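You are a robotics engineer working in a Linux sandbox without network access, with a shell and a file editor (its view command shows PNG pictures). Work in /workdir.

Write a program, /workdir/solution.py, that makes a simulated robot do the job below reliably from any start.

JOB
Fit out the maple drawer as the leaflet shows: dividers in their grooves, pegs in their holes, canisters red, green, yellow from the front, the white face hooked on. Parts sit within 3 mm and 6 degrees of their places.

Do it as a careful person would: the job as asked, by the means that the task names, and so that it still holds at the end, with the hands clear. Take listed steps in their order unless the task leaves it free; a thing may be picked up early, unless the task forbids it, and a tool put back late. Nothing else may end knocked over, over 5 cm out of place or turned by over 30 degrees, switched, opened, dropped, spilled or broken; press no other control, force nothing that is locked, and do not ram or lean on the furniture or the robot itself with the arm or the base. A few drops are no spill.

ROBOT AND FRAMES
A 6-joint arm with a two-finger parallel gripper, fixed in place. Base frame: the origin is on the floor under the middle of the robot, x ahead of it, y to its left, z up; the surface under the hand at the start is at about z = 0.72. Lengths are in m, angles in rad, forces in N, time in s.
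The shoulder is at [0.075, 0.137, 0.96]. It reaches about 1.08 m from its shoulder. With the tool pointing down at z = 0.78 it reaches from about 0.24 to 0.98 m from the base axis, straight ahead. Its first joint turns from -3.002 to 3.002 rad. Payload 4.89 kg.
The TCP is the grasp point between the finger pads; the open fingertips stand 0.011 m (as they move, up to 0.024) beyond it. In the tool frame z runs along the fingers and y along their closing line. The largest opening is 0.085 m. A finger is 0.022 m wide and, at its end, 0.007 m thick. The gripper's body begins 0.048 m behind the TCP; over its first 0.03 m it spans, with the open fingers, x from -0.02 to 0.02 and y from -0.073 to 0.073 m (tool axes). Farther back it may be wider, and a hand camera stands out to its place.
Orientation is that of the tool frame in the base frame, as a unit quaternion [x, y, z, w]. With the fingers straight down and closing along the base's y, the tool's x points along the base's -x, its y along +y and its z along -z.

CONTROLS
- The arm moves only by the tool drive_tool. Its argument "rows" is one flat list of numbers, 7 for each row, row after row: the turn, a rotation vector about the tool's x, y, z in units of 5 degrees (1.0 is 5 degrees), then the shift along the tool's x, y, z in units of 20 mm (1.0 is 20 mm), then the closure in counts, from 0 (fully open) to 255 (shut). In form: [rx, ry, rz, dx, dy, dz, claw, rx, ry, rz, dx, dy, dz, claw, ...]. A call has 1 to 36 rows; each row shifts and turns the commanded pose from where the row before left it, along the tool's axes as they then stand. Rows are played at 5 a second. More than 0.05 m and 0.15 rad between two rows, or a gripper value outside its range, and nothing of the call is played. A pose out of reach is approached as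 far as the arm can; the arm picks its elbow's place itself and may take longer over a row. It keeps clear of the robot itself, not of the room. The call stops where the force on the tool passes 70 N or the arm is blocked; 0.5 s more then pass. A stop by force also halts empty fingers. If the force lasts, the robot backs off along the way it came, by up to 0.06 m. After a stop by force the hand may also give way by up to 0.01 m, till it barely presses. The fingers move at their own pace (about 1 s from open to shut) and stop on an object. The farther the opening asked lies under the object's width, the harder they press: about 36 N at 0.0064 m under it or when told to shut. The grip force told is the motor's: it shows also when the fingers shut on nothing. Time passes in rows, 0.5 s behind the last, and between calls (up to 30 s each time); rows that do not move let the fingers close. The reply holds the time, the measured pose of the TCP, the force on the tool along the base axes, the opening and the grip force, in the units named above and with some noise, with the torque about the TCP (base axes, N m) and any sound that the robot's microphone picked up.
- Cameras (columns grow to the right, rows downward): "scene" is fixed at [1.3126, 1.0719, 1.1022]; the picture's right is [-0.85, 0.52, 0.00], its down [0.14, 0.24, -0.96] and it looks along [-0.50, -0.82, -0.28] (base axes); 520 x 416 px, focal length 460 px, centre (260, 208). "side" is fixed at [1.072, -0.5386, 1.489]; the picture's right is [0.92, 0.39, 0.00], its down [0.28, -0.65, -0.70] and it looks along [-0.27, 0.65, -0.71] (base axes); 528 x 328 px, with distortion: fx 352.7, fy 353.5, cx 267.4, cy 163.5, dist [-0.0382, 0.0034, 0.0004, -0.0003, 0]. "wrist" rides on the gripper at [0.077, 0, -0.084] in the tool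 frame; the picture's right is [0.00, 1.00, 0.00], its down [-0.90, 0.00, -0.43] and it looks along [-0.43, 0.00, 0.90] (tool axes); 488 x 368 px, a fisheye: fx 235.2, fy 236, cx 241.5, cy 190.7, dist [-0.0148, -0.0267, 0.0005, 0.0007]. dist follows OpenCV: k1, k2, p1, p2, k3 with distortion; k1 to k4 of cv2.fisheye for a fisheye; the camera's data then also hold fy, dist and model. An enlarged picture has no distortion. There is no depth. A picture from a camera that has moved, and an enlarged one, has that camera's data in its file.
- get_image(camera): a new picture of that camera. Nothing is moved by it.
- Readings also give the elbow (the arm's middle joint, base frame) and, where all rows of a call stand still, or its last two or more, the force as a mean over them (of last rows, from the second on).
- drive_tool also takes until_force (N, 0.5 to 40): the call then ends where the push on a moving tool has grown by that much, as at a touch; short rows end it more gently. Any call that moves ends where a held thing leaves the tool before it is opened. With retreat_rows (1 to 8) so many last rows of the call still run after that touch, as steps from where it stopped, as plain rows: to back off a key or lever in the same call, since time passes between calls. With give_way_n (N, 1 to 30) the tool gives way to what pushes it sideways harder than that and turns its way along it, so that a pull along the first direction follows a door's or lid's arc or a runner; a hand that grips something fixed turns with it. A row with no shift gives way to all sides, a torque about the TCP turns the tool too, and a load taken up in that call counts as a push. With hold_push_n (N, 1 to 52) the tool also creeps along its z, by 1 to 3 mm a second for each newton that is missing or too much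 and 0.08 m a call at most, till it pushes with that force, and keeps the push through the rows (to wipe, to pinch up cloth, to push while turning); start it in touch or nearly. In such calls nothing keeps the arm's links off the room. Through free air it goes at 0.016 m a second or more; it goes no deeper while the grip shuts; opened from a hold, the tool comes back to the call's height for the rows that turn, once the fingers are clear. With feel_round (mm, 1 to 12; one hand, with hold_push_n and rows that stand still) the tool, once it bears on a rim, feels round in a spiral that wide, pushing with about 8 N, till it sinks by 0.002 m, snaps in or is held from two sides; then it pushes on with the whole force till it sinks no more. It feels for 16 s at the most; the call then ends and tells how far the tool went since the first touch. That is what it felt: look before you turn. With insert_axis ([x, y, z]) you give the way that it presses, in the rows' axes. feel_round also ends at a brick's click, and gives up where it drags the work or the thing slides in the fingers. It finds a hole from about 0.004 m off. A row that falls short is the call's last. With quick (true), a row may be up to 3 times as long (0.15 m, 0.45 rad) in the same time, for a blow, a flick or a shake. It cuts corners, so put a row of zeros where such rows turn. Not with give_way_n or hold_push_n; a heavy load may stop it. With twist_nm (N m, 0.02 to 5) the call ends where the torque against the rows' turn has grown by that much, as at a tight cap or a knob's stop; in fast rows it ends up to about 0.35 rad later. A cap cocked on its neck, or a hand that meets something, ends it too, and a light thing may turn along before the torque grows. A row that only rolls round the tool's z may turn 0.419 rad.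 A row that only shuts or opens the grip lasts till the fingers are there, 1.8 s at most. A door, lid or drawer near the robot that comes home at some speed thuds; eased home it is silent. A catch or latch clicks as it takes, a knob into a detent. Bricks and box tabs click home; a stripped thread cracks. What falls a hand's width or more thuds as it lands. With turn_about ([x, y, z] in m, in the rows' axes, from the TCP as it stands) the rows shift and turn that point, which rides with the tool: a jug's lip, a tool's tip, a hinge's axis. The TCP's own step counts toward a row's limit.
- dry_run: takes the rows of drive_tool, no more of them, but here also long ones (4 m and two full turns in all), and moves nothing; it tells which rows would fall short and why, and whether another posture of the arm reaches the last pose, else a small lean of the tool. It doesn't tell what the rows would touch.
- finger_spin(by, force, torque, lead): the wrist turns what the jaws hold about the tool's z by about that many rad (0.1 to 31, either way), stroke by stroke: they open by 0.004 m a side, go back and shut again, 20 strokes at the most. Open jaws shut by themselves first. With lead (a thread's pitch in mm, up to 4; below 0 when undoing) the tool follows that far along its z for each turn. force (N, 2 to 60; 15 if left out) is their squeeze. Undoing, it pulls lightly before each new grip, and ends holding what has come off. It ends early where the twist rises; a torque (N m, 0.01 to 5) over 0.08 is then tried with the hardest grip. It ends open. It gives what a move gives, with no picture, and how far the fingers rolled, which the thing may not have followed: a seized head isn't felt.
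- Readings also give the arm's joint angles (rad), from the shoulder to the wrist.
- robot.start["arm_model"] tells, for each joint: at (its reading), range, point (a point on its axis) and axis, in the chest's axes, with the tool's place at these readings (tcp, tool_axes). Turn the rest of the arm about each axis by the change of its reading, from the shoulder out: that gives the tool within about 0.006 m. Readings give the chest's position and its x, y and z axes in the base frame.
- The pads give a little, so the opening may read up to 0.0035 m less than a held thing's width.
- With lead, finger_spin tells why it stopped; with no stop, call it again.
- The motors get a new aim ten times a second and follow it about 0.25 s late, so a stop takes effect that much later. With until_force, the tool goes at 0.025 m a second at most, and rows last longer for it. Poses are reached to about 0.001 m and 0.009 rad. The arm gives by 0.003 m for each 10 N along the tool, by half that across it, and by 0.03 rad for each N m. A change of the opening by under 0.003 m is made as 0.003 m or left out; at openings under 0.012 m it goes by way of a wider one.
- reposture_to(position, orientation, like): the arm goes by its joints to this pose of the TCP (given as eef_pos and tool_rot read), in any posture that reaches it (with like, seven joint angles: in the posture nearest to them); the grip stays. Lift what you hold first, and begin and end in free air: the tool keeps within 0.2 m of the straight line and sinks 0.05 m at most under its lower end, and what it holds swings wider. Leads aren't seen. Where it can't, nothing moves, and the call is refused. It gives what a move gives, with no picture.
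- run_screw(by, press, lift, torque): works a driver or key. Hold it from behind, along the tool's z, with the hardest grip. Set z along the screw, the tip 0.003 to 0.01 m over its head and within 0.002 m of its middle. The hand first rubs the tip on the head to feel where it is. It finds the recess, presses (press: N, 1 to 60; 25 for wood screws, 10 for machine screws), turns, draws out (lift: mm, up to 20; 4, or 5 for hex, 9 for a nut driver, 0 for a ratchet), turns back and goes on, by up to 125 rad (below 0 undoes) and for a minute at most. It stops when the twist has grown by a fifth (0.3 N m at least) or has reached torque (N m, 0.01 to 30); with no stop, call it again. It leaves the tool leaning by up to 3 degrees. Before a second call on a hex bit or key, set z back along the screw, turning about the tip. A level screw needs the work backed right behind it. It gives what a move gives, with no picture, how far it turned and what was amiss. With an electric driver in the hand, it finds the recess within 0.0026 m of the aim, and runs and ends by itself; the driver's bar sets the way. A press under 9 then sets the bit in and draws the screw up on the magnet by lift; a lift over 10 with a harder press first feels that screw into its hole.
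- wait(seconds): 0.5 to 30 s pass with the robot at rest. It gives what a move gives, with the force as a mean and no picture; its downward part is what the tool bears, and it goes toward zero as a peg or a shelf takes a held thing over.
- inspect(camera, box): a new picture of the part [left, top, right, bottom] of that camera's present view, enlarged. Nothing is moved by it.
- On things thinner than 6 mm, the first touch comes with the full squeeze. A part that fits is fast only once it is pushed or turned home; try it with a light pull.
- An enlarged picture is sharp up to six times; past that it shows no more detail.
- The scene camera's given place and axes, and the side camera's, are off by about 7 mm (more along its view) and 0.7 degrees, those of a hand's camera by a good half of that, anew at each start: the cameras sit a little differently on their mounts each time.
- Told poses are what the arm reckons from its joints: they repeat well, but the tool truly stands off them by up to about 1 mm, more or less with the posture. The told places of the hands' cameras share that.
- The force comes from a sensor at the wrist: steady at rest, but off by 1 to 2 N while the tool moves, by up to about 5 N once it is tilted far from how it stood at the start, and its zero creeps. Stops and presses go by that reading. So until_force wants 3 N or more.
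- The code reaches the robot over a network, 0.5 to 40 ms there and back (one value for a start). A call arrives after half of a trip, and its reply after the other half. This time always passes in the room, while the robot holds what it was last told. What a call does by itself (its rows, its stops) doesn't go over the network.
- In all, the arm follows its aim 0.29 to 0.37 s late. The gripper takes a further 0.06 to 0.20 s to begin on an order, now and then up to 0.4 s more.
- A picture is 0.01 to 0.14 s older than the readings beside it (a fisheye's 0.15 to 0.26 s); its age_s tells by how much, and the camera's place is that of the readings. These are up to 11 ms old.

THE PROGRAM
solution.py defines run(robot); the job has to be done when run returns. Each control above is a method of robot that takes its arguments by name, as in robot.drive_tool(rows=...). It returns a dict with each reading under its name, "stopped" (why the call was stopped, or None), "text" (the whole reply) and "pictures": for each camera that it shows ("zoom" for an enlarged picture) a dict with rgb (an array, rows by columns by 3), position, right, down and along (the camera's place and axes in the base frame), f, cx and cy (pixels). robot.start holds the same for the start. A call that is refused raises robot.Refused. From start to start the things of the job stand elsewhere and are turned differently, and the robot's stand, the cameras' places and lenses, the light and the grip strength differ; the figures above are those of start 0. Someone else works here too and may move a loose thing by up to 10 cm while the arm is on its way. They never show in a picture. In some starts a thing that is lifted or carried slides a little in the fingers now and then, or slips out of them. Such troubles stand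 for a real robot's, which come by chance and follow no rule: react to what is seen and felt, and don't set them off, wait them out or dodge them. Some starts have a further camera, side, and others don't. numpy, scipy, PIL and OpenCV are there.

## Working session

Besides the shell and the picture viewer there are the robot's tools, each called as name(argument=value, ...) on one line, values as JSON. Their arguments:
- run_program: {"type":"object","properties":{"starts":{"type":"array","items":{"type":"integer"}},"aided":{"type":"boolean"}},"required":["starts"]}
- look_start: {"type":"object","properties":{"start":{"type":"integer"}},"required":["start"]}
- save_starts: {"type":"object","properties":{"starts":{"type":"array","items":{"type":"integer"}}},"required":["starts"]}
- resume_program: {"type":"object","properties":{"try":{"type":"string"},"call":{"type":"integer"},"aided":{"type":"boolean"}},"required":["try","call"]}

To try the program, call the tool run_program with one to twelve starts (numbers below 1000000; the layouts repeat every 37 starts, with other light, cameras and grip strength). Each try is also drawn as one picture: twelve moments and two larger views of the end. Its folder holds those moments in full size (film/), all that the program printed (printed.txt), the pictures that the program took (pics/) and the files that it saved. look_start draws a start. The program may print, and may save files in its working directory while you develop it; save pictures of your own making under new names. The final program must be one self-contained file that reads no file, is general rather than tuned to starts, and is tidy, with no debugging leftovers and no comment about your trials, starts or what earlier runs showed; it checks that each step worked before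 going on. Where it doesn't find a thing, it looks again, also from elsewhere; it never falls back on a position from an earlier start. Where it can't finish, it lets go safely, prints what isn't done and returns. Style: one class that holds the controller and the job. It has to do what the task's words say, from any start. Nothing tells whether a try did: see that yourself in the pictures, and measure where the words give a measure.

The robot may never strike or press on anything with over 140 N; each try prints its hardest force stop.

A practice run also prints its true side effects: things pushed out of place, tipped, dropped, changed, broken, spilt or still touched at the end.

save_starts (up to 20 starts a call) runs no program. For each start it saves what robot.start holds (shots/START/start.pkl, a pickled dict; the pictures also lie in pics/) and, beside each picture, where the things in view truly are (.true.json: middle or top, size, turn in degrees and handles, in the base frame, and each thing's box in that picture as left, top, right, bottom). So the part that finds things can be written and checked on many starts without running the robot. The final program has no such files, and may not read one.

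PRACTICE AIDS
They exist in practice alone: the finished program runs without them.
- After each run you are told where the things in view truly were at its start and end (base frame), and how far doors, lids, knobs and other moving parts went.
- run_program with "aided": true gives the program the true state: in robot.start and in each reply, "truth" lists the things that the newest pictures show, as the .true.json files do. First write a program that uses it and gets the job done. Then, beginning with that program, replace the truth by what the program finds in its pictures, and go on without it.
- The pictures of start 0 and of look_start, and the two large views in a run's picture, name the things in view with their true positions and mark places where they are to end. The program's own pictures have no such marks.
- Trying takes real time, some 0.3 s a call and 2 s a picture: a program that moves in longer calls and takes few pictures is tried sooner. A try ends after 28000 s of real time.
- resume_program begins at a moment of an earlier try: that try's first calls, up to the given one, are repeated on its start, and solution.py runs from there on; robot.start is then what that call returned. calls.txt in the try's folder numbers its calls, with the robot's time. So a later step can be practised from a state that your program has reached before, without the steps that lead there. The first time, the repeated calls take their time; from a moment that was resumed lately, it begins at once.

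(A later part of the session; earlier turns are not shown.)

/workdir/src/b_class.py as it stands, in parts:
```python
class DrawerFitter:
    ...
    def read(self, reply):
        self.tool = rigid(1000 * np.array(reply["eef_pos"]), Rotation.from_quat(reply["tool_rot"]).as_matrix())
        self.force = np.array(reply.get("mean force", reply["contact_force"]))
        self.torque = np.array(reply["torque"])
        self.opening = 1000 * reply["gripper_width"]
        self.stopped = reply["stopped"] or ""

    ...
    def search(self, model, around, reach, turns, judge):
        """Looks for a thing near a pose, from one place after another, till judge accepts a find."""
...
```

View /workdir/runs/052_start96/film.png

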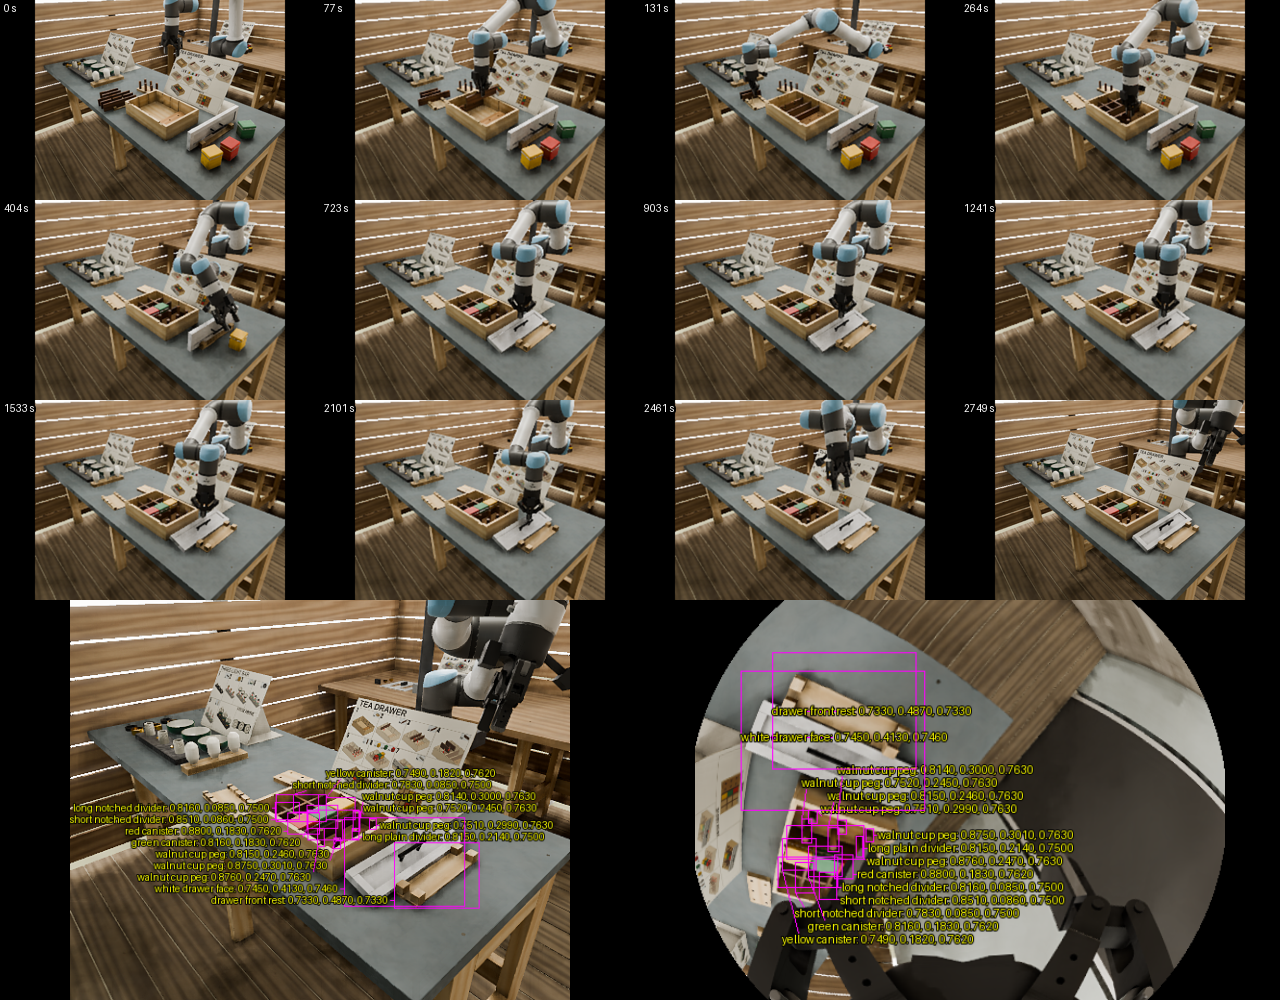

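```bash
cd /workdir; n=$(grep -n "fit_part yellow" runs/052_start96/dev.txt | head -1 | cut -d: -f1); sed -n "$n,+110p" runs/052_start96/dev.txt | grep -v "^    " | cut -c1-180; grep -n "^[a-z]" runs/052_start96/dev.txt | cut -c1-120
```

```text
> fit_part yellow canister t376
> take yellow canister t376
  #261 t379.9 16r [882.3 522.1 817.3] F [1.26, -1.13, -0.91] T [0.21, 0.1, 0.11] w85.2 
> check_place yellow canister t380
  = 0.0 q0.77 (0.51 0.44 0.58|0.26 -0.01 0.00)
  #262 t381.1 2r [884.2 529.  804.5] F [1.1, -0.9, -0.8] T [0.16, 0.11, 0.11] w85.2 
  #263 t383.1 6r until_force=5 [887.3 539.3 785.1] F [0.9, -1.1, -0.5] T [0.14, 0.11, 0.09] w85.2 stopped in row 6: the force on the tool changed by as much as was aske
  #264 t383.8 1r [887.3 539.1 785.3] F [1.26, -1.3, -0.81] T [0.18, 0.17, 0.17] w85.2 
  #265 t384.8 1r [881.6 521.7 816.7] F [1.2, -0.5, -1.3] T [0.17, 0.11, 0.09] w85.2 
yellow canister: the fingers did not shut on the yellow canister
> locate yellow canister t385
  #266 t387.3 10r [ 762.9  498.8 1017.3] F [-0.94, -0.67, 0.54] T [0.02, 0.0, 0.02] w85.2 
> take yellow canister t387
  #269 t391.3 10r [881.8 522.4 818.8] F [1.25, -0.5, -0.55] T [0.17, 0.13, 0.1] w85.2 
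> check_place yellow canister t391
  = 2.9193293955942003 q0.98 (0.88 -2.70 -0.68|0.50 0.01 -0.01)
  #271 t392.3 2r [884.2 525.9 805.2] F [1.2, -1.1, -1.1] T [0.21, 0.12, 0.11] w85.2 
  #272 t394.1 6r until_force=5 [886.7 538.2 779.2] F [1.3, -0.9, -0.7] T [0.16, 0.13, 0.11] w85.2 
  #273 t396.1 1r [886.7 538.1 779.4] F [1.06, -0.91, -0.52] T [0.15, 0.11, 0.1] w64.1 
  #274 t397.2 3r [887.7 537.6 798.7] F [0.77, -1.17, -1.97] T [0.2, 0.1, 0.08] w64.1 
  took cost 35 open 85 slant 39 grip (-0.00 -15.00 59.00|90.00 -39.00 -0.00) rest (0.00 0.00 0.00|0.00 0.00 0.00)
> set_down yellow canister t397
  #275 t399.3 7r [727.  551.9 801.6] F [0.79, -1.56, -1.78] T [0.2, 0.19, 0.12] w64.1 
  #276 t401.9 9r until_force=4 [726.7 551.5 779.6] F [1.4, -1.3, -0.1] T [0.17, 0.2, 0.11] w64.1 stopped in row 9: the force on the tool changed by as much as was aske
> let_go yellow canister t402
  #277 t403.0 1r [726.7 551.5 779.6] F [1.33, -1.35, -0.21] T [0.15, 0.15, 0.11] w85.2 
  #278 t404.4 4r [728.8 532.7 819. ] F [1.14, -1.63, -0.54] T [0.19, 0.16, 0.09] w85.2 
  left (725.56 567.33 720.00|5.18 0.00 0.00)
> take yellow canister t404
  #279 t408.0 15r [725.1 567.7 834.2] F [-0.37, -0.74, 0.14] T [0.07, -0.07, 0.01] w72.0 
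> check_place yellow canister t408
  = 2.739667683408077 q0.92 (-0.34 2.61 0.78|-0.03 -0.01 0.01)
  #281 t409.0 2r [725.5 569.2 820. ] F [-0.2, -0.2, 0.2] T [0.01, -0.03, 0.02] w72.0 
  #282 t411.0 7r until_force=5 [724.6 569.7 789.1] F [-0.2, -0.3, 0.3] T [0.01, -0.04, 0.02] w72.0 
  #283 t412.9 1r [725.2 569.3 789. ] F [-0.32, -0.03, 0.5] T [0.0, -0.07, 0.02] w52.1 
  #284 t414.1 3r [725.4 569.3 808.2] F [-0.49, -0.23, -0.88] T [0.0, -0.02, 0.01] w52.1 
  took cost 0 open 72 slant 0 grip (0.00 0.00 68.50|0.00 0.00 0.00) rest False
> put_in yellow canister t414
  #285 t418.1 16r [749.4 184.4 881.2] F [0.16, -0.25, -1.14] T [0.02, 0.0, 0.02] w52.1 
> sight yellow canister t418
  grasp (0.24 -0.25 68.14|0.00 0.25 0.00) drawer (816.38 179.77 720.54|0.08 0.01 -0.02) None held (749.67 184.43 812.95|0.35 -0.27 0.11)
  #288 t419.6 4r [750.9 184.6 871.7] F [0.04, -0.01, -0.67] T [-0.01, -0.03, 0.03] w52.1 
  #289 t421.1 5r [750.4 183.9 860. ] F [-0.21, 0.13, -0.68] T [-0.03, -0.03, 0.01] w52.1 
  #290 t423.1 7r [750.  184.5 835.7] F [-0.29, -0.15, -0.93] T [0.0, -0.05, 0.03] w52.1 
  #291 t425.9 11r until_force=14 [750.2 184.2 797.1] F [-1.57, -1.07, 7.14] T [0.02, 0.05, 0.02] w52.1 
> let_go yellow canister t426
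  #292 t427.9 1r [750.2 184.3 797.1] F [0.01, -0.22, 0.42] T [0.0, 0.03, 0.02] w61.2 
  #293 t429.5 5r [750.2 184.1 871.6] F [-0.24, -0.28, -0.04] T [0.0, -0.01, 0.01] w61.2 
> is_seated yellow canister t430
> shows_in_place yellow canister t430
  = True q0.95 (-0.47 -0.40 0.79|-0.15 -0.00 0.00)
STATE 294
> fit_part white face t430
> take white face t430
  #295 t431.9 9r [733.  459.1 862. ] F [0.14, 0.35, 0.27] T [0.04, 0.01, 0.02] w40.1 
> check_place white face t432
  = 0.1684815806806228 q0.97 (0.02 0.00 0.04|-0.01 -0.00 0.01)
  #297 t433.1 2r [732.8 458.7 847.5] F [0.4, -0.1, 0.4] T [0.01, 0.05, 0.02] w40.1 
  #298 t435.1 7r until_force=5 [733.  458.9 816.2] F [-0.2, -0.6, 0.5] T [0.08, -0.03, 0.03] w40.1 
  #299 t436.5 1r [733.  458.9 816.3] F [-0.08, -0.48, 0.54] T [0.05, -0.04, 0.02] w18.0 
  #300 t437.9 4r [732.7 458.8 851.5] F [-0.22, -0.28, -3.68] T [0.03, -0.02, 0.0] w18.0 
  took cost 0 open 40 slant 0 grip (0.00 0.00 90.00|0.00 0.00 0.00) rest False
> put_in white face t438
> level white face t438
  #301 t439.8 16r [781.  345.  912.8] F [0.2, -0.5, -0.1] T [0.02, 0.02, 0.02] w0.0 stopped in row 7: the held thing left the tool; the commanded pose is 
white face: the white face slipped out of the fingers
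> locate white face t440
STATE 301
> find_strayed white face t440
  #302 t440.9 3r [781.1 344.7 912.9] F [-0.3, 0.0, 0.13] T [-0.03, -0.02, 0.03] w0.0 
  #303 t445.5 20r [761.9 361.3 955. ] F [0.13, -0.55, -0.28] T [0.08, 0.02, 0.01] w85.2 
  #305 t448.7 13r [785.1 401.4 956.4] F [-0.11, -0.45, 0.26] T [0.06, -0.01, 0.02] w85.2 
  #307 t450.3 5r [721.  386.3 955.2] F [-0.19, 0.11, -0.35] T [-0.02, 0.01, -0.01] w85.2 
  #309 t453.5 13r [734.7 432.1 954.9] F [-0.34, 0.35, -0.12] T [-0.06, -0.08, 0.02] w85.2 
  hunt [304, 306, 308, 310] [0.79, 0.79, 0.77, 0.76] (760.57 348.89 755.88|-178.47 0.21 107.32) 5s
> study white face t454
  #311 t463.6 22r [763.6 349.8 952.5] F [0.2, -0.21, -0.23] T [0.01, 0.02, 0.02] w85.2 
  #313 t466.8 13r [786.9 392.6 955.8] F [-0.49, -0.66, 0.41] T [0.04, -0.09, 0.01] w85.2 
  #315 t468.4 5r [720.6 377.7 953.4] F [-0.21, 0.17, -0.44] T [-0.04, -0.04, -0.01] w85.2 
  #317 t471.6 13r [735.5 426.1 952.8] F [-0.57, 0.12, -0.19] T [-0.03, -0.12, 0.04] w85.2 
  hunt [312, 314, 316, 318] [0.79, 0.79, 0.79, 0.76] (758.28 434.68 728.62|1.53 -0.21 72.30) 4s
  flip q1.00 (758.28 434.68 728.62|1.53 -0.21 72.29)
STATE 318
> make_room white face t472
> drag white face t472
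549:yellow canister: the fingers did not shut on the yellow canister
631:white face: the white face slipped out of the fingers
1677:yellow canister: the yellow canister was not found
1702:yellow canister: the yellow canister was not found
1741:yellow canister: the yellow canister was not found
1766:yellow canister: the yellow canister was not found
1791:yellow canister: the yellow canister was not found
1823:yellow canister: the yellow canister was not found
1848:yellow canister: the yellow canister was not found
```

```bash
cd /workdir && sed -n "655,1700p" runs/052_start96/dev.txt | grep -v "^    \|^  #\|^STATE\|^> study\|^> find_str\|^> locate\|^> make_room\|^> drag" | cut -c1-150 | awk '!/hunt/' | head -150
```

```text
  dragged (759.38 391.82 800.46|-148.10 0.00 -180.00) [-106.  -29.]
  flip q0.86 (758.43 435.13 728.28|1.32 -0.05 72.38)
  dragged (759.41 392.25 800.04|-148.08 0.00 -180.00) [-110.   -0.]
  flip q0.97 (755.90 434.67 728.37|1.47 -0.21 72.23)
  dragged (756.95 391.83 800.25|-148.02 0.00 -180.00) [-110.   -0.]
  flip q0.94 (752.24 434.23 728.20|1.61 -0.29 72.20)
  dragged (753.37 391.40 800.11|-147.91 0.00 180.00) [30. 18.]
  flip q0.96 (769.52 356.86 755.66|-178.50 0.25 107.58)
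  dragged (768.46 399.74 800.23|-153.31 0.00 -180.00) [-145.  -39.]
  flip q0.99 (763.14 443.20 728.69|1.32 -0.24 72.43)
  dragged (764.08 400.31 800.44|-147.78 0.00 -180.00) [ 18. -30.]
  flip q0.99 (763.36 443.22 728.69|1.27 -0.14 72.44)
  dragged (764.28 400.32 800.43|-147.79 0.00 -180.00) [ 18. -30.]
  flip q0.99 (764.99 357.51 756.21|-178.73 0.17 107.78)
  dragged (764.08 400.35 800.61|-153.12 0.00 180.00) [-110.   -0.]
  flip q0.98 (746.12 445.15 728.79|1.20 -0.14 72.54)
  dragged (746.99 402.23 800.46|-147.03 0.00 -180.00) [-70.  -0.]
  flip q0.92 (746.01 445.02 728.59|1.20 -0.17 72.62)
  dragged (746.87 402.08 800.22|-147.03 0.00 -180.00) [-68.  18.]
  flip q0.93 (746.19 445.00 728.67|1.21 -0.15 72.50)
  dragged (747.06 402.09 800.36|-147.04 0.00 180.00) [-68.  18.]
  flip q0.96 (746.13 444.84 728.85|1.18 -0.08 72.43)
  dragged (746.99 401.95 800.59|-147.05 0.00 -180.00) [-68.  18.]
  flip q0.95 (746.23 445.10 728.72|1.20 -0.13 72.54)
  dragged (747.10 402.19 800.39|-147.04 0.00 -180.00) [-68.  18.]
  flip q0.98 (746.11 445.17 729.01|1.22 -0.20 72.52)
  dragged (746.98 402.25 800.70|-147.03 0.00 -180.00) [-68.  18.]
  flip q0.98 (746.31 445.15 729.02|1.18 -0.16 72.51)
  dragged (747.16 402.24 800.71|-147.04 0.00 -180.00) [-68.  18.]
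  flip q0.97 (745.91 445.19 728.81|1.21 -0.14 72.45)
  dragged (746.79 402.30 800.53|-147.02 0.00 -180.00) [-68.  18.]
  flip q0.97 (747.62 359.58 756.15|-178.79 0.20 107.51)
  dragged (746.76 408.96 799.92|177.68 0.62 -165.01) [ 50. -49.]
  flip q0.99 (752.84 443.77 728.94|1.56 -0.20 72.45)
  dragged (753.97 400.88 800.67|-147.37 0.00 -180.00) [-106.  -29.]
  flip q0.94 (752.61 445.53 728.70|1.17 -0.26 72.74)
  dragged (753.43 402.56 800.26|-147.25 0.00 -180.00) [-106.  -29.]
  flip q0.94 (752.56 446.56 728.74|0.88 -0.17 72.63)
  dragged (753.18 403.62 800.36|-147.19 0.00 -180.00) [-106.  -29.]
  flip q0.94 (752.57 447.57 728.89|0.68 -0.21 72.84)
  dragged (753.04 404.58 800.38|-147.13 0.00 180.00) [-106.  -29.]
  flip q0.97 (752.40 447.96 728.69|0.62 -0.13 72.70)
  dragged (752.83 404.99 800.25|-147.10 0.00 -180.00) [-95. -55.]
  flip q0.95 (752.69 450.37 728.94|0.58 -0.05 72.78)
  dragged (753.11 407.39 800.45|-146.97 0.00 -180.00) [-106.  -29.]
  flip q0.97 (752.83 365.26 755.73|-179.57 0.15 107.41)
  dragged (752.54 408.20 800.44|-152.21 0.00 -180.00) [14.  4.]
  flip q0.98 (761.09 453.20 728.83|0.49 -0.07 72.56)
  dragged (761.44 410.27 800.48|-147.13 0.00 180.00) [-106.  -29.]
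  flip q0.94 (745.23 450.18 728.95|0.50 -0.10 72.79)
  dragged (745.59 407.20 800.46|-146.70 0.00 180.00) [-78. -78.]
  flip q1.00 (745.18 454.01 729.38|0.48 -0.17 73.01)
  dragged (745.50 410.98 800.75|-146.48 0.00 -180.00) [-68.  18.]
  flip q0.99 (744.99 454.08 728.86|0.48 -0.16 72.67)
  dragged (745.32 411.12 800.45|-146.46 0.00 -180.00) [-68. -18.]
  flip q1.00 (745.20 368.79 756.01|-179.63 0.14 107.45)
  dragged (744.95 411.72 800.69|-151.72 0.00 -180.00) [-25. -25.]
> fit_part peg 1 t2158
> look_over peg 1 t2158
> straighten peg 1 t2158
  peg_top 1122 1.5 (0.90397047996521, array([-1. , -1.5]))
> fit_part peg 2 t2161
> look_over peg 2 t2161
> straighten peg 2 t2161
  peg_top 1124 1.5 (0.9464865922927856, array([-1.5, -1.5]))
> fit_part peg 3 t2162
> look_over peg 3 t2162
> straighten peg 3 t2162
  peg_top 1126 1.5 (0.9289252161979675, array([-1.5, -1.5]))
> fit_part peg 4 t2164
> look_over peg 4 t2164
> straighten peg 4 t2164
  peg_top 1128 1.5 (0.829411506652832, array([-1.5, -1.5]))
> fit_part peg 5 t2165
> look_over peg 5 t2165
> straighten peg 5 t2165
  peg_top 1130 1.5 (0.6905367374420166, array([-1.5, -1.5]))
  peg_top 1130 28 (0.999531090259552, array([-1.5, -3.5]))
  dragged (753.02 245.74 820.52|-160.30 0.00 -180.00) [2. 4.]
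  peg_top 1137 1.5 (0.624975860118866, array([-0.5, -1.5]))
  peg_top 1137 28 (0.991600751876831, array([-2., -3.]))
  dragged (752.60 246.17 820.52|-160.30 0.00 -180.00) [2. 3.]
  peg_top 1144 1.5 (0.5074348449707031, array([-0.5, -1.5]))
  peg_top 1144 28 (0.9879698157310486, array([-1., -4.]))
  dragged (753.45 245.32 820.52|-160.30 0.00 -180.00) [1. 4.]
  peg_top 1151 1.5 (0.6024314165115356, array([-1.5, -1.5]))
  peg_top 1151 28 (0.9944817423820496, array([-1., -4.]))
  dragged (753.45 245.32 820.52|-160.30 0.00 -180.00) [1. 4.]
> fit_part peg 6 t2210
> look_over peg 6 t2210
> straighten peg 6 t2210
  peg_top 1161 1.5 (0.6432350873947144, array([-1.5, -1.5]))
  peg_top 1161 28 (0.9994021654129028, array([-2.5, -3.5]))
  dragged (752.10 299.74 820.50|158.55 0.00 -180.00) [2. 4.]
  peg_top 1168 1.5 (0.7055702209472656, array([-1.5, -1.5]))
> fit_part red canister t2222
> look_over red canister t2222
> shows_in_place red canister t2224
  = True q0.99 (-1.71 -1.33 0.56|0.65 -0.00 0.00)
> fit_part green canister t2224
> look_over green canister t2224
> shows_in_place green canister t2225
  = True q1.00 (-0.59 -1.63 0.58|0.78 0.01 0.00)
> fit_part yellow canister t2225
> look_over yellow canister t2225
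> shows_in_place yellow canister t2226
  = False q1.00 (-1.32 -3.16 0.71|0.51 0.00 0.00)
  flip q0.87 (750.08 182.24 728.66|-179.36 0.43 -0.83)
yellow canister: the yellow canister was not found
```

```bash
cd /workdir && sed -n "655,700p" runs/052_start96/dev.txt | grep -v "^    " | cut -c1-170; ls runs/052_start96/film
```

```text
  #323 t489.9 7r until_force=3 [741.7 386.2 795.6] F [0.4, -1.0, 0.2] T [-0.01, 0.04, 0.01] w0.0 stopped in row 2: the force on the tool changed by as much as was aske
  #324 t491.1 3r [741.8 386.  795.4] F [-0.55, -1.56, 3.46] T [0.01, 0.03, 0.01] w0.0 
  #325 t492.9 6r until_force=15 [724.4 381.6 792.8] F [0.32, -0.05, 0.04] T [0.03, 0.03, 0.01] w0.0 
  #326 t494.3 6r until_force=3 [724.6 381.2 786. ] F [-0.2, -0.4, 0.0] T [0.04, -0.04, 0.02] w0.0 stopped in row 5: the force on the tool changed by as much as was aske
  #327 t495.5 3r [724.  381.4 784.3] F [0.36, -2.26, 2.77] T [0.02, -0.01, 0.02] w0.0 
  #328 t497.3 6r until_force=15 [706.3 376.7 783.1] F [0.04, 0.24, 0.05] T [-0.07, 0.02, 0.02] w0.0 
  #329 t498.3 3r until_force=3 [706.5 376.8 782.4] F [0.1, 0.0, 0.4] T [-0.02, 0.03, 0.02] w0.0 stopped in row 2: the force on the tool changed by as much as was aske
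  #330 t499.5 3r [706.6 376.9 782.3] F [-0.61, -0.2, 3.99] T [-0.04, 0.08, 0.02] w0.0 
  #331 t501.2 6r until_force=15 [689.9 372.  781.2] F [2.32, -0.3, 3.61] T [-0.04, 0.03, 0.03] w0.0 
  #332 t503.0 6r until_force=15 [671.1 367.  780.5] F [1.54, 0.03, 2.22] T [-0.04, 0.05, 0.03] w0.0 
  #333 t504.8 6r until_force=15 [653.8 362.4 780.5] F [0.98, 0.24, 1.25] T [0.02, 0.05, 0.02] w0.0 
  #334 t506.4 5r [653.  362.1 804.5] F [-0.08, -0.08, -0.36] T [-0.01, -0.01, 0.01] w0.0 
  dragged (759.38 391.82 800.46|-148.10 0.00 -180.00) [-106.  -29.]
> locate white face t506
STATE 334
> find_strayed white face t506
  #335 t507.9 5r [652.7 362.2 889.9] F [-0.41, -0.19, 0.13] T [-0.03, -0.01, 0.02] w0.0 
  #336 t510.9 12r [716.  382.8 955.1] F [0.17, -0.34, -0.24] T [0.06, 0.02, 0.01] w85.2 
  #338 t514.1 13r [755.7 435.5 953.4] F [-0.33, -0.67, 0.39] T [0.05, -0.05, 0.02] w85.2 
  #340 t515.9 6r [674.2 405.2 955.2] F [-0.01, -0.09, -0.46] T [0.04, 0.0, 0.02] w85.2 
  #342 t519.1 13r [684.9 451.8 955.4] F [-0.56, 0.16, -0.1] T [-0.05, -0.09, 0.03] w85.2 
  hunt [337, 339, 341, 343] [0.74, 0.74, 0.72, 0.72] (760.17 349.43 755.73|-178.59 0.12 107.50) 4s
> study white face t519
  #344 t528.5 22r [763.6 350.1 953.1] F [0.4, -0.23, -0.43] T [0.02, 0.07, 0.03] w85.2 
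  #346 t531.7 13r [786.7 392.7 955. ] F [-0.13, -0.21, -0.01] T [0.04, 0.01, 0.01] w85.2 
  #348 t533.3 5r [719.7 377.3 952.1] F [-0.17, 0.27, -0.45] T [-0.04, 0.06, 0.0] w85.2 
  #350 t536.5 13r [735.  426.6 952.7] F [-0.45, 0.37, -0.2] T [-0.05, -0.07, 0.03] w85.2 
  hunt [345, 347, 349, 351] [0.76, 0.74, 0.74, 0.73] (760.65 349.42 755.78|-178.62 -0.10 107.68) 4s
  flip q0.86 (758.43 435.13 728.28|1.32 -0.05 72.38)
STATE 351
> make_room white face t536
> drag white face t536
  #352 t548.1 14r [759.8 392.3 824.5] F [-0.09, -0.05, -0.02] T [-0.01, -0.03, 0.02] w0.0 
  #353 t550.9 17r until_force=3 [759.8 392.6 798. ] F [-0.1, 0.0, 0.6] T [-0.02, -0.02, 0.03] w0.0 stopped in row 11: the force on the tool changed by as much as was ask
  #354 t552.1 3r [759.8 392.6 797.9] F [-1.03, -0.37, 4.22] T [-0.03, -0.01, 0.03] w0.0 
  #355 t553.9 6r until_force=15 [742.4 392.8 797.9] F [3.71, -0.69, 5.71] T [0.01, -0.07, -0.01] w0.0 
  #356 t555.6 6r until_force=15 [724.8 392.2 797.9] F [3.42, -0.67, 5.94] T [0.06, -0.09, -0.02] w0.0 
  #357 t557.4 6r until_force=15 [706.4 392.  797.7] F [3.53, -0.58, 5.9] T [0.07, -0.06, -0.01] w0.0 
  #358 t559.2 6r until_force=15 [686.4 392.2 795.8] F [0.21, 0.08, -0.25] T [0.0, 0.04, 0.02] w0.0 
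  #359 t561.4 7r until_force=3 [686.3 392.3 777.5] F [-0.3, 0.0, 0.2] T [0.0, -0.06, 0.03] w0.0 stopped in row 7: the force on the tool changed by as much as was aske
  #360 t562.6 3r [686.4 392.4 777.4] F [-1.03, -0.42, 4.11] T [-0.02, 0.02, 0.02] w0.0 
  #361 t564.4 6r until_force=15 [668.8 392.4 776.9] F [2.57, 0.7, 4.29] T [-0.01, 0.02, 0.03] w0.0 
  #362 t566.1 6r until_force=15 [650.9 391.7 776.9] F [2.9, 0.58, 5.27] T [0.02, -0.01, 0.03] w0.0 
  #363 t567.7 5r [649.1 392.  799.8] F [-0.33, -0.22, -0.35] T [0.01, -0.06, 0.02] w0.0 
  dragged (759.41 392.25 800.04|-148.08 0.00 -180.00) [-110.   -0.]
> locate white face t568
00_0s.png
01_77s.png
02_131s.png
03_264s.png
04_404s.png
05_723s.png
06_903s.png
07_1241s.png
08_1533s.png
09_2101s.png
10_2461s.png
11_2749s.png
```

```bash
cd /workdir && n=$(grep -n "look_over yellow" runs/052_start96/dev.txt | head -1 | cut -d: -f1); sed -n "$n,1702p" runs/052_start96/dev.txt | grep -v "^    \|^  #" | cut -c1-170; echo; n=$(grep -n "fit_part yellow" runs/052_start101/dev.txt | head -1 | cut -d: -f1); sed -n "$n,+30p" runs/052_start101/dev.txt | cut -c1-170
```

```text
> look_over yellow canister t2225
> shows_in_place yellow canister t2226
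  = False q1.00 (-1.32 -3.16 0.71|0.51 0.00 0.00)
> locate yellow canister t2226
STATE 1174
> find_strayed yellow canister t2226
  hunt [1177, 1179, 1181, 1183] [0.02, 0.01, 0.0, 0.0] (773.38 181.39 728.39|0.26 1.70 -0.19) 3s
> study yellow canister t2239
  hunt [1185, 1187, 1189, 1191] [0.02, 0.02, 0.02, 0.01] (749.63 180.54 799.05|0.57 0.07 -178.63) 3s
  flip q0.87 (750.08 182.24 728.66|-179.36 0.43 -0.83)
  hunt [1193, 1195, 1197, 1199] [0.0, 0.0, 0.0] (747.84 184.70 728.49|2.41 -0.97 -0.15) 2s
  hunt [1201, 1203, 1205, 1207] [0.01, 0.01, -0.01, -0.02] (774.34 179.89 799.62|179.57 2.20 174.74) 3s
  hunt [1209, 1211, 1213, 1215] [0.0, 0.0, 0.0] (750.37 184.58 728.55|0.08 0.01 -0.02) 2s
yellow canister: the yellow canister was not found
> locate yellow canister t2305
STATE 1215
> find_strayed yellow canister t2305
  hunt [1218, 1220, 1222, 1224] [0.01, 0.01, 0.01, 0.01] (773.54 179.76 801.18|3.12 -4.84 -171.04) 3s
  hunt [1226, 1228, 1230, 1232] [0.0, 0.0, 0.0] (750.37 184.58 728.55|0.08 0.01 -0.02) 2s
  hunt [1234, 1236, 1238, 1240] [0.01, 0.01, 0.01, 0.0] (817.94 186.13 755.95|-89.64 -0.19 90.66) 3s
  hunt [1242, 1244, 1246, 1248] [0.0, 0.0, 0.0] (750.37 184.58 728.55|0.08 0.01 -0.02) 2s
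yellow canister: the yellow canister was not found

> fit_part yellow canister t401
> take yellow canister t401
  #260 t404.8 12r [817.4 633.6 815.9] F [0.5, -0.82, 0.61] T [0.13, 0.01, 0.14] w85.0 
> check_place yellow canister t405
    scan yellow 261 [0.17] (842.44 652.85 719.12|25.60 0.00 0.00)
    fit yellow [261] q0.16 (845.75 655.68 719.15|35.26 -0.00 0.00) d (4.20 1.12 0.03|9.66 -0.00 0.00)
    fit yellow [261] q0.08 (846.40 645.55 719.13|13.79 -0.00 0.00) d (-2.18 0.75 0.01|-0.29 -0.00 0.00)
  = None q0.08 (-2.18 0.75 0.01|-0.29 -0.00 0.00)
  not taken cost 44 open 85 slant 39 grip (-14.92 -1.57 59.00|6.00 -39.00 0.00) rest (0.00 0.00 0.00|0.00 0.00 0.00)
> locate yellow canister t405
  #262 t407.2 8r [ 699.6  586.2 1016.5] F [-1.41, -1.36, 0.21] T [0.03, -0.02, 0.0] w85.0 
    scan yellow 263 [0.64, 0.38, 0.31] (919.72 700.03 719.10|14.02 0.00 0.00)
    scan white 263 [0.76, 0.58, 0.53] (744.72 518.78 725.10|5.58 0.00 0.00)
    fit white [263] q0.97 (744.94 518.96 725.07|5.44 0.00 0.02) d (0.24 0.16 -0.03|-0.13 0.00 0.02)
    fit white [263] q0.97 (744.93 518.98 725.04|5.44 0.00 0.04) d (-0.01 0.02 -0.03|0.00 0.00 0.02)
    fit white [263] q0.86 (764.21 520.81 725.13|5.39 0.00 0.01) d (0.69 -0.54 0.03|-0.18 0.00 0.01)
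    fit white [263] q0.97 (744.94 518.98 725.09|5.45 0.00 0.03) d (0.64 -0.00 -0.04|0.05 0.00 0.02)
    fit white [263] q0.74 (717.92 516.43 725.12|5.46 -0.00 0.02) d (0.71 0.08 0.02|-0.12 -0.00 0.02)
    fit white [263] q0.88 (739.11 518.45 725.14|5.44 -0.00 0.04) d (1.29 -0.00 0.02|-0.01 -0.00 0.02)
    scan yellow 264 [0.74, 0.46, 0.37] (922.22 700.03 719.10|14.02 0.00 0.00)
    fit yellow [264] q0.88 (922.90 702.04 719.34|14.43 0.00 -0.04) d (1.15 1.79 0.24|0.41 0.00 -0.04)
    fit yellow [264] q0.88 (922.89 702.04 719.34|14.44 0.00 -0.04) d (11.56 0.78 0.24|-4.65 0.00 -0.04)
    fit yellow [264] q0.14 (913.00 693.47 719.10|104.40 -0.00 -0.00) d (0.23 -3.41 0.01|2.22 -0.00 -0.00)
STATE 264
> make_room yellow canister t407
yellow canister: there is no way to grip the yellow canister
STATE 264
> make_room yellow canister t407
yellow canister: there is no way to grip the yellow canister
STATE 264
> make_room yellow canister t407
```

```bash
cd /workdir && grep -n "^def \|^[A-Z_]* =" src/a_geometry.py | tr '\n' ';' | cut -c1-3500; echo; sed -n '/^def fingertip/,/^def scan/p' src/a_geometry.py | head -5; python3 - <<'E'
import re
s=open('/workdir/src/a_geometry.py').read()
for n in ('fingertip','hand_beads','arm_beads','grip_at','hold','hover_over','slant','backed_off','face_shape','canister_shape','box_beads','gap','middle_of'):
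    m=re.search(r'((?:@[^\n]*\n)?def %s\(.*?)\n\n\n'%n,s,re.S); print(m.group(1) if m else n+' ?'); print()
E
```

```text
19:TABLE = 720.0;20:DOWN = np.diag([-1.0, 1.0, -1.0, 1.0]);24:LONG_GROOVES = (-92.65, -26.55, 36.35);25:SHORT_GROOVES = (-34.0, 34.0);26:HOLES = tuple(product((-62.0, 0.0, 62.0), (123.0, 69.0)));27:HOOKS = (-122.0, 122.0);28:CANISTER_PLACES = {"red": 66.0, "green": 0.0, "yellow": -66.0};31:EXCESS = {"walnut": (0.015, 0.06), "red": (0.1, 0.3), "green": (0.06, 0.16), "yellow": (0.04, 0.14),;35:def frame(x=0.0, y=0.0, z=0.0, yaw=0.0, pitch=0.0, roll=0.0):;42:def rigid(position, axes):;49:def twist(change):;54:def shifted(pose, x=0.0, y=0.0, z=0.0):;59:def carried(pose, points):;63:def heading(pose):;67:def levelled(pose):;71:def apart(one, other):;77:def between(start, end, count):;85:def ramp(value, low, high):;89:def chain(points, closed=False):;94:def rectangle(x0, x1, y0, y1, z):;98:def ring(x, y, z, radius, count=12):;103:def lattice(*ranges):;107:def corners(box):;111:def shape(colour, borders=(), creases=(), cloud=(), boxes=(), marks=None, patches=(), moat=(), telltales=()):;132:def middle_of(model):;136:def drawer_shape():;170:def divider_shape(length, notches):;184:def peg_shape():;193:def rounded(box, radius):;200:def canister_shape(colour):;209:def face_shape():;226:def leaflet_shape():;234:def joined(members, *extra_marks):;242:def hand_boxes(opening):;252:def fingertip(opening):;257:def hidden(eye, points, boxes):;266:def pixels(view, points):;271:def sample(image, places):;276:def likeness(colour, rgb):;290:def coloured(colour, rgb):;307:def scan(view, model, around, reach, turns, count=3):;370:def match(view, model, pose, reach, blockers):;420:def fit(views, model, pose, spread, reaches=(4, 2, 1, 0.5, 0.5), blockers=(), pivot=None, lens_spread=None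):;458:def slide(views, model, pose, axis, span, blockers=()):;470:def render(view, solids):;486:def strange_colour(view, model, plain, others):;500:def skin(cloud, count, random):;514:def as_blockers(solids):;518:def fit_freely(views, model, pose, blockers):;527:def telltales_shown(views, model, pose, blockers):;535:def flips(model):;542:def right_way_up(views, model, pose, blockers):;556:def hunt(views, model, around, reach, plain, others, guesses):;618:def peg_top(view, point, reach):;631:def beads(start, end, radius):;637:def moved_beads(pose, spheres):;642:def hand_beads(opening):;654:def box_beads(box):;662:def arm_beads(base, tool, slack=0):;690:def clearances(points, obstacles):;699:def gap(spheres, obstacles):;706:def backed_off(tools, checks):;724:def grip_at(x, z, tilt=0.0, yaw=0.0):;729:def hold(cost, grasp, opening, askew=np.eye(4)):;734:def slant(tool):;739:def hover_over(tool):;

def fingertip(opening):
    """How far the fingertips stand beyond the TCP."""
    return float(np.interp(opening, (16, 35, 52, 64, 85), (24, 23, 20.4, 17.6, 10.5)))


def fingertip(opening):
    """How far the fingertips stand beyond the TCP."""
    return float(np.interp(opening, (16, 35, 52, 64, 85), (24, 23, 20.4, 17.6, 10.5)))

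@lru_cache(256)
def hand_beads(opening):
    tip, side = fingertip(opening), opening / 2
    rods = [((0, 0, -65), (0, 0, -90), 24), ((0, 0, -120), (0, 0, -242), 42),
            ((80, 0, -101), (80, 0, -101), 21), ((-42, 0, -102), (-42, 0, -102), 24)]
    for sign in (-1, 1):
        rods += [((x, sign * (side + 4), tip - 4), (x, sign * (side + 4), tip - 16), 4) for x in (-7, 0, 7)]
        rods += [((x, sign * (side + 7), tip - 22), (x, sign * (side + 7), tip - 40), 7) for x in (-5, 5)]
        rods += [((0, sign * (side + 12), tip - 52), (0, sign * 52, -80), 20)]
    tips = [(x, sign * (side + y), tip, 0) for x, sign, y in product((-11, 11), (-1, 1), (0, 7))]
    return np.concatenate([beads(*rod) for rod in rods] + [tips])

def arm_beads(base, tool, slack=0):
    """Spheres that fill the arm's links with the tool at a pose; None if it can't get there.

    slack is taken off the margins that are kept from full stretch (mm) and from the roll's stop (degrees).
    """
    upper, fore, offset, up = 425.0, 392.0, 133.5, np.array([0.0, 0.0, 1.0])
    wrist = tool[:3, 3] - 242 * tool[:3, 2] - base
    radius = np.hypot(*wrist[:2])
    if radius < offset + 40:
        return None
    swing = np.arctan2(wrist[1], wrist[0]) - np.arcsin(offset / radius)
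    ahead, left = np.array([np.cos(swing), np.sin(swing), 0]), np.array([-np.sin(swing), np.cos(swing), 0])
    link = np.cross(tool[:3, 2], left)
    if np.linalg.norm(link) < 0.3:
        return None
    link /= np.linalg.norm(link)
    end = wrist - 100 * link - offset * left
    span = np.linalg.norm(end)
    if not 160 < span < upper + fore - 3 + slack or link @ tool[:3, 0] > np.cos(np.radians(10 - slack)):
        return None
    bend = np.arccos(min((upper ** 2 + span ** 2 - fore ** 2) / (2 * upper * span), 1.0))
    rise = np.arctan2(end[2], end @ ahead) + bend
    elbow = upper * (np.cos(rise) * ahead + np.sin(rise) * up)
    rods = [(138 * left, elbow + 138 * left, 52), (elbow + 150 * left, elbow, 60), (elbow, end, 42),
            (end - 15 * left, end + offset * left, 60), (end + offset * left - 24 * link, wrist, 48)]
    return np.concatenate([beads(base + start, base + stop, size) for start, stop, size in rods])

def grip_at(x, z, tilt=0.0, yaw=0.0):
    """A tool pose in a thing's frame; a positive tilt leans the wrist to the camera's side."""
    return frame(yaw=yaw) @ frame(x, 0, z, pitch=-tilt) @ DOWN

def hold(cost, grasp, opening, askew=np.eye(4)):
    """A way to take a part: the tool comes to grip in its frame, and is at grasp once the fingers have squared it."""
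    return SimpleNamespace(cost=cost, grip=askew @ grasp, grasp=grasp, opening=opening)

hover_over ?

def slant(tool):
    """How far a tool is from pointing straight down."""
    return float(np.degrees(np.arccos(np.clip(-tool[2, 2], -1, 1))))

def backed_off(tools, checks):
    """Draws tools back along their fingers till they pass the checks, each of spheres against (box, pose) pairs.

    Only those that then have room are returned.
    """
    tools, lack = np.array(tools), np.ones(len(tools))
    for attempt in range(10):
        tight = np.flatnonzero(lack > 0)
        if len(tight):
            tools[tight, :3, 3] -= (lack[tight, None] + 0.3 * attempt) * tools[tight, :3, 2] * (attempt > 0)
            gaps = []
            for spheres, obstacles in checks:
                points = spheres[:, :3] @ tools[tight, :3, :3].transpose(0, 2, 1) + tools[tight, None, :3, 3]
                gaps.append(clearances(points.reshape(-1, 3), obstacles).reshape(len(tight), -1) - spheres[:, 3])
            lack[tight] = 2.1 - np.hstack(gaps).min(1)
    return tools[lack <= 0]

def face_shape():
    """The hooks are on its -y side and the handle is on the other."""
    board = ((-170, -9, 0), (170, 9, 90))
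    hooks = [edge for x in HOOKS
             for edge in chain([(x - 10, -9, 72.5), (x - 10, -25.5, 72.5), (x + 10, -25.5, 72.5), (x + 10, -9, 72.5)])]
    top = rectangle(-170, 170, -9, 9, 90)
    bar = [((-50, y, z), (50, y, z)) for y, z, _ in ring(29.5, 45, 0, 4, 4)]
    tabs = [edge for x in HOOKS
            for edge in chain([(x - 10, -25.5, 72.5), (x - 10, -25.5, 60), (x + 10, -25.5, 60), (x + 10, -25.5, 72.5)])]
    fittings = [((x - 10, -25.5, 60), (x + 10, -9, 72.5)) for x in HOOKS] + [((-50, 25.5, 41), (50, 33.5, 49))]
    fittings += [((x - 3, 9, 42), (x + 3, 26, 48)) for x in (-32, 32)]
    return shape("white", creases=top + hooks, cloud=corners(board), marks=top + hooks,
                 boxes=[board] + fittings, telltales=hooks + tabs + bar,
                 patches=lattice((-165, 165, 12), (-5, 5, 2), (90, 90, 1)),
                 moat=lattice((-178, 178, 2), (-5, 5, 3), (90, 90, 1)))

def canister_shape(colour):
    lid, tin = ((-32, -26, 54), (32, 26, 68)), ((-31.4, -25.4, 0), (31.4, 25.4, 56))
    return shape(colour, cloud=rounded(lid, 4) + rounded(tin, 5.5),
                 boxes=[((-30, -24, 2), (30, 24, 66))], marks=rectangle(-31, 31, -25, 25, 67),
                 telltales=rectangle(-32, 32, -26, 26, 54) + rectangle(-32, 32, -26, 26, 52.2),
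                 patches=(lattice((-27, 27, 3), (-21, 21, 3), (68, 68, 1))
                          + lattice((-24, 24, 2), (-18, 18, 2), (8, 8, 1))))

def box_beads(box):
    """Spheres that cover a box's faces."""
    low, high = np.array(box, float)
    points = np.array(lattice(*((a, b, int((b - a) / 12) + 2) for a, b in zip(low, high))))
    points = points[((points == low) | (points == high)).any(1)]
    return np.c_[points, np.zeros(len(points))]

def gap(spheres, obstacles):
    """The least distance between spheres and (box, pose) pairs."""
    if not obstacles:
        return 1000.0
    return float((clearances(spheres[:, :3], obstacles) - spheres[:, 3]).min())

def middle_of(model):
    return (model.cloud.min(0) + model.cloud.max(0)) / 2
```

```bash
cd /workdir && for d in runs/0[2-5]*_start*; do f=$d/dev.txt; [ -f $f ] || f=$d/printed.txt; if grep -q "^RESUME = (" $d/solution.py 2>/dev/null; then continue; fi; s=$(grep -h "slipped out" $f | sed 's/.*: the //; s/ slipped.*//' | tr '\n' ','); e=$(grep -h "^Not done" $f | cut -c1-50); [ -n "$s$e" ] && echo "$(basename $d) | $s | $e"; done; cat drops.py; cat phys.py | head -70
```

```text
020_start13 |  | Not done: peg 2, peg 3, peg 4, peg 5, peg 6, red c
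020_start14 | white face, | 
020_start15 | red canister, | 
020_start19 | peg 5, | 
021_start13 | first plain divider, | 
021_start22 | back short divider, | 
021_start25 | second plain divider, | 
021_start28 | long notched divider, | 
021_start29 |  | Not done: peg 2, peg 3, peg 4, peg 5, peg 6, red c
021_start30 |  | Not done: yellow canister, white face
023_start1 | back short divider, | 
023_start12 | red canister, | 
024_start38 | long notched divider, | Not done: yellow canister, white face
024_start39 | back short divider,green canister, | Not done: green canister, yellow canister, white f
024_start40 | white face, | 
024_start66 | red canister,red canister,yellow canister, | 
024_start67 | first plain divider,front short divider, | Not done: front short divider, peg 1, peg 2, peg 3
024_start72 | yellow canister, | Not done: yellow canister, white face
024_start73 | front short divider,yellow canister, | 
025_start44 | second plain divider,red canister, | 
026_start47 | peg 2, | 
027_start32 |  | Not done: yellow canister, white face
027_start33 | first plain divider,green canister,white face, | 
027_start36 |  | Not done: long notched divider, first plain divide
027_start55 | peg 1, | 
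027_start57 | long notched divider,red canister, | Not done: red canister, green canister, yellow can
027_start58 | first plain divider, | 
027_start60 | long notched divider, | 
027_start61 | red canister, | 
028_start32 |  | Not done: yellow canister, white face
030_start62 | peg 1, | 
030_start72 | long notched divider, | Not done: back short divider, front short divider,
030_start74 | first plain divider, | 
030_start77 | long notched divider,second plain divider, | Not done: second plain divider, back short divider
030_start78 | peg 1, | 
030_start79 | yellow canister, | 
032_start82 | peg 6, | 
032_start83 | yellow canister, | 
032_start90 | yellow canister, | 
032_start92 | long notched divider,peg 6, | 
034_start40 | peg 4,green canister, | 
034_start57 | peg 2,peg 2,green canister,white face, | 
046_start112 | yellow canister, | Not done: yellow canister, white face
046_start124 | long notched divider,peg 6, | 
052_start101 |  | Not done: yellow canister, white face
052_start65 | peg 6,yellow canister, | 
052_start94 | first plain divider,yellow canister, | 
052_start96 | white face, | Not done: yellow canister, white face
052_start98 | first plain divider,back short divider,red canister,white face, | 
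"""drops.py gen N | run KIND [ids]"""
from mock import *
from multiprocessing import Pool
def one(seed):
    rnd=np.random.default_rng(seed); i=int(rnd.integers(37)); kind=('divider','peg','canister','divider','peg','canister','face')[seed%7]
    k=int(rnd.choice([n for n,p in enumerate(fresh(0).parts) if p.kind==kind])); j=fresh(i,k); p=j.parts[k]; j.watch=W=[]
    quiet(j,j.fit_part,p)
    if not W: return None
    n=int(rnd.integers(len(W))); a,b,g=W[n]; s=rnd.random(); tool=between(a,b,10)[int(s*10)]; pose=tool@inv(g); leaflet=j.leaflet
    j=fresh(i,k); j.leaflet=leaflet; p=j.parts[k]; v=(b-a)[:3,3]*5*.8
    P=phys.settle(p,pose@twist(np.r_[0,0,0,rnd.normal(0,.03,3)]),j.true_obstacles(p),v+rnd.normal(0,15,3),rnd.normal(0,.8,3))
    return dict(id=seed,i=i,k=k,kind=kind,row=n,rows=len(W),tool=b,pose=P,leaflet=leaflet,start=p.pose,fell=pose)
def prepare(c):
    j=fresh(c['i'],c['k']); p=j.parts[c['k']]; j.leaflet=c['leaflet']; j.truth[p.name]=c['pose']; p.trail=[p.pose,c['fell']]; p.pose=p.slot=None; j.aim=j.tool=shifted(c['tool'],z=0); j.opening=0; j.claw=255
    if j.room(j.aim,j.hand(),j.true_obstacles(None))<0: j.aim=j.tool=j.drawer@frame(-20,0,260)@DOWN
    return j,p
def where(j,p,P):
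    L=inv(j.drawer)@P; c=carried(L,(0,0,p.size[2]/2)); return '%s (%.0f %.0f %.0f) ax(%.2f %.2f %.2f)'%(p.name,*c,*L[2,:3])
import os; LIMIT=int(os.environ.get('LIMIT',40))
def trial(c):
    j,p=prepare(c); j.checking=True; t=time.process_time()
    import signal
    def late(*a): raise TimeoutError
    signal.signal(signal.SIGALRM,late); signal.alarm(LIMIT)
    try: ok=quiet(j,j.fit_part,p)
    except TimeoutError: ok=False; j.say('TIMEOUT',[f.name for f in traceback.extract_tb(sys.exc_info()[2])][3:9])
    except Exception: ok=False; j.say(traceback.format_exc()[-400:])
    signal.alarm(0)
    return c['id'],ok,j.worst,j.notes,time.process_time()-t,where(j,p,c['pose']),c['row'],c['rows']
CASES=lambda:{c['id']:c for c in pickle.load(open('/workdir/cases.pkl','rb'))}
if __name__=='__main__':
    if sys.argv[1]=='gen':
        with Pool(2) as P: pickle.dump([c for c in P.map(one,range(int(sys.argv[2])),1) if c],open('cases.pkl','wb'))
    else:
        C=[c for c in CASES().values() if (c['id'] in map(int,sys.argv[2:]) if sys.argv[1]=='ids' else c['kind'] in sys.argv[1])]; res=[]
        if sys.argv[1]!='ids' and len(sys.argv)>2: C=C[:int(sys.argv[2])]
        with Pool(2) as P:
            for r in P.imap_unordered(trial,C):
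                res.append(r)
                if not r[1] or r[2][0]<-3 or len(r[3])>5 or r[4]>90 or sys.argv[1]=='ids': print(r[0],'ok' if r[1] else 'FAIL',r[5],'row %d/%d'%r[6:],'worst %.0f %s'%r[2],'|'.join(r[3])[:230],'%.0fs'%r[4],flush=True)
        print('ok %d of %d'%(sum(r[1] for r in res),len(res)),'mean %.0fs'%np.mean([r[4] for r in res]),'FAILED:',*[r[0] for r in res if not r[1]])
"""small rigid-body drop model for offline planner tests (mm, s)"""
import numpy as np
from scipy.spatial.transform import Rotation as Rot
def surf(box,step):
    lo,hi=np.array(box,float); ax=[np.linspace(a,b,max(2,int((b-a)/step)+1)) for a,b in zip(lo,hi)]
    P=np.stack(np.meshgrid(*ax,indexing='ij'),-1).reshape(-1,3); return P[((P==lo)|(P==hi)).any(1)]
def shape_points(part):
    """points, radii"""
    if part.kind=='peg':
        a=np.arange(14)*2*np.pi/14; ring=lambda r,z:np.c_[r*np.cos(a),r*np.sin(a),np.full(14,z)]
        z=np.linspace(19,58,9); P=np.r_[np.c_[0*z,0*z,z],ring(7.7,11.2),ring(7.2,66),ring(3.8,0)]; return P,np.r_[np.full(9,8.),np.zeros(42)]
    if part.kind=='canister':
        P=surf(np.add(part.body,[[4],[-4]]),9); return P,np.full(len(P),4.)
    if part.kind=='divider':
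        P=surf(np.add(part.body,[[1],[-1]]),6.5); return P,np.ones(len(P))
    P=np.concatenate([surf(np.add(b,[[1],[-1]]),11) for b in part.model.boxes]); return P,np.ones(len(P))
def settle(part,pose,obstacles,v=(0,0,0),w=(0,0,0),mu=.55,T=1.6,dt=.004):
    P,r=shape_points(part); s=np.array(part.size,float); c0=np.array([0,0,s[2]/2+(4.5 if part.kind=='peg' else 0)]); P=P-c0
    I0=np.diag(12/np.array([s[1]**2+s[2]**2,s[0]**2+s[2]**2,s[0]**2+s[1]**2]))
    R=pose[:3,:3].copy(); x=pose[:3,3]+R@c0; v=np.array(v,float); w=np.array(w,float); rad=np.linalg.norm(P,axis=1).max()+8
    B=np.array([b for b,_ in obstacles],float); M=np.array([m for _,m in obstacles]); still=0; 
    for k in range(int(T/dt)):
        v[2]-=9810*dt
        l=np.einsum('ni,nij->nj',x-M[:,:3,3],M[:,:3,:3]); near=np.linalg.norm(np.maximum(np.maximum(B[:,0]-l,l-B[:,1]),0),axis=1)<rad+np.linalg.norm(v)*dt
        if near.any():
            b,m=B[near],M[near]; A=P@R.T; L=(A+x-m[:,None,:3,3])@m[:,:3,:3]
            lo,hi=b[:,:1]-L,L-b[:,1:]; q=np.maximum(lo,hi); out=np.maximum(q,0); d=np.linalg.norm(out,axis=2)+np.minimum(q.max(2),0)-r
            i,j=np.nonzero(d<1+dt*(np.linalg.norm(v)+rad*np.linalg.norm(w)))
            if len(i):
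                if len(i)>40: o=np.argsort(d[i,j]-.004*np.linalg.norm(A[j],axis=1))[:40]; i,j=i[o],j[o]
                qq=q[i,j]; n=np.where(qq.max(1,keepdims=True)>0,out[i,j],qq==qq.max(1,keepdims=True))*np.where(hi[i,j]>lo[i,j],1,-1); n=n/np.linalg.norm(n,axis=1,keepdims=True)
                n=np.einsum('nij,nj->ni',m[i,:3,:3],n); a=A[j]-n*r[j,None]; dd=d[i,j]; I=R@I0@R.T
                t1=np.cross(n,[.3,.5,.81]); t1/=np.linalg.norm(t1,axis=1,keepdims=True); D=np.stack([n,t1,np.cross(n,t1)],1)
                J=np.concatenate([D,np.cross(a[:,None],D)],2).reshape(-1,6); W=np.eye(6); W[3:,3:]=I; K=J@W@J.T
                u=np.r_[v,w]; rhs=(J@u).reshape(-1,3); rhs[:,0]+=np.where(dd>0,dd/dt,np.maximum(.15*np.minimum(dd+.1,0)/dt,-40))
                Lip=np.linalg.eigvalsh(np.linalg.cholesky(W).T@(J.T@J)@np.linalg.cholesky(W))[-1]; lam=y=np.zeros((len(i),3)); 
                for it in range(45):
                    z=y-((K@y.ravel()).reshape(-1,3)+rhs)/Lip; z[:,0]=np.maximum(z[:,0],0); z[:,1:]*=np.minimum(1,mu*z[:,0]/(np.hypot(z[:,1],z[:,2])+1e-9))[:,None]
                    y=z+it/(it+3)*(z-lam); lam=z
                u=u+W@(J.T@lam.ravel()); v,w=u[:3],u[3:]*(.97 if lam.any() else 1)
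        x=x+v*dt; R=Rot.from_rotvec(w*dt).as_matrix()@R
        still=still+1 if np.linalg.norm(v)<6 and np.linalg.norm(w)<.12 else 0
        if still>25: break
    out=np.eye(4); out[:3,:3]=R; out[:3,3]=x-R@c0; return out
```

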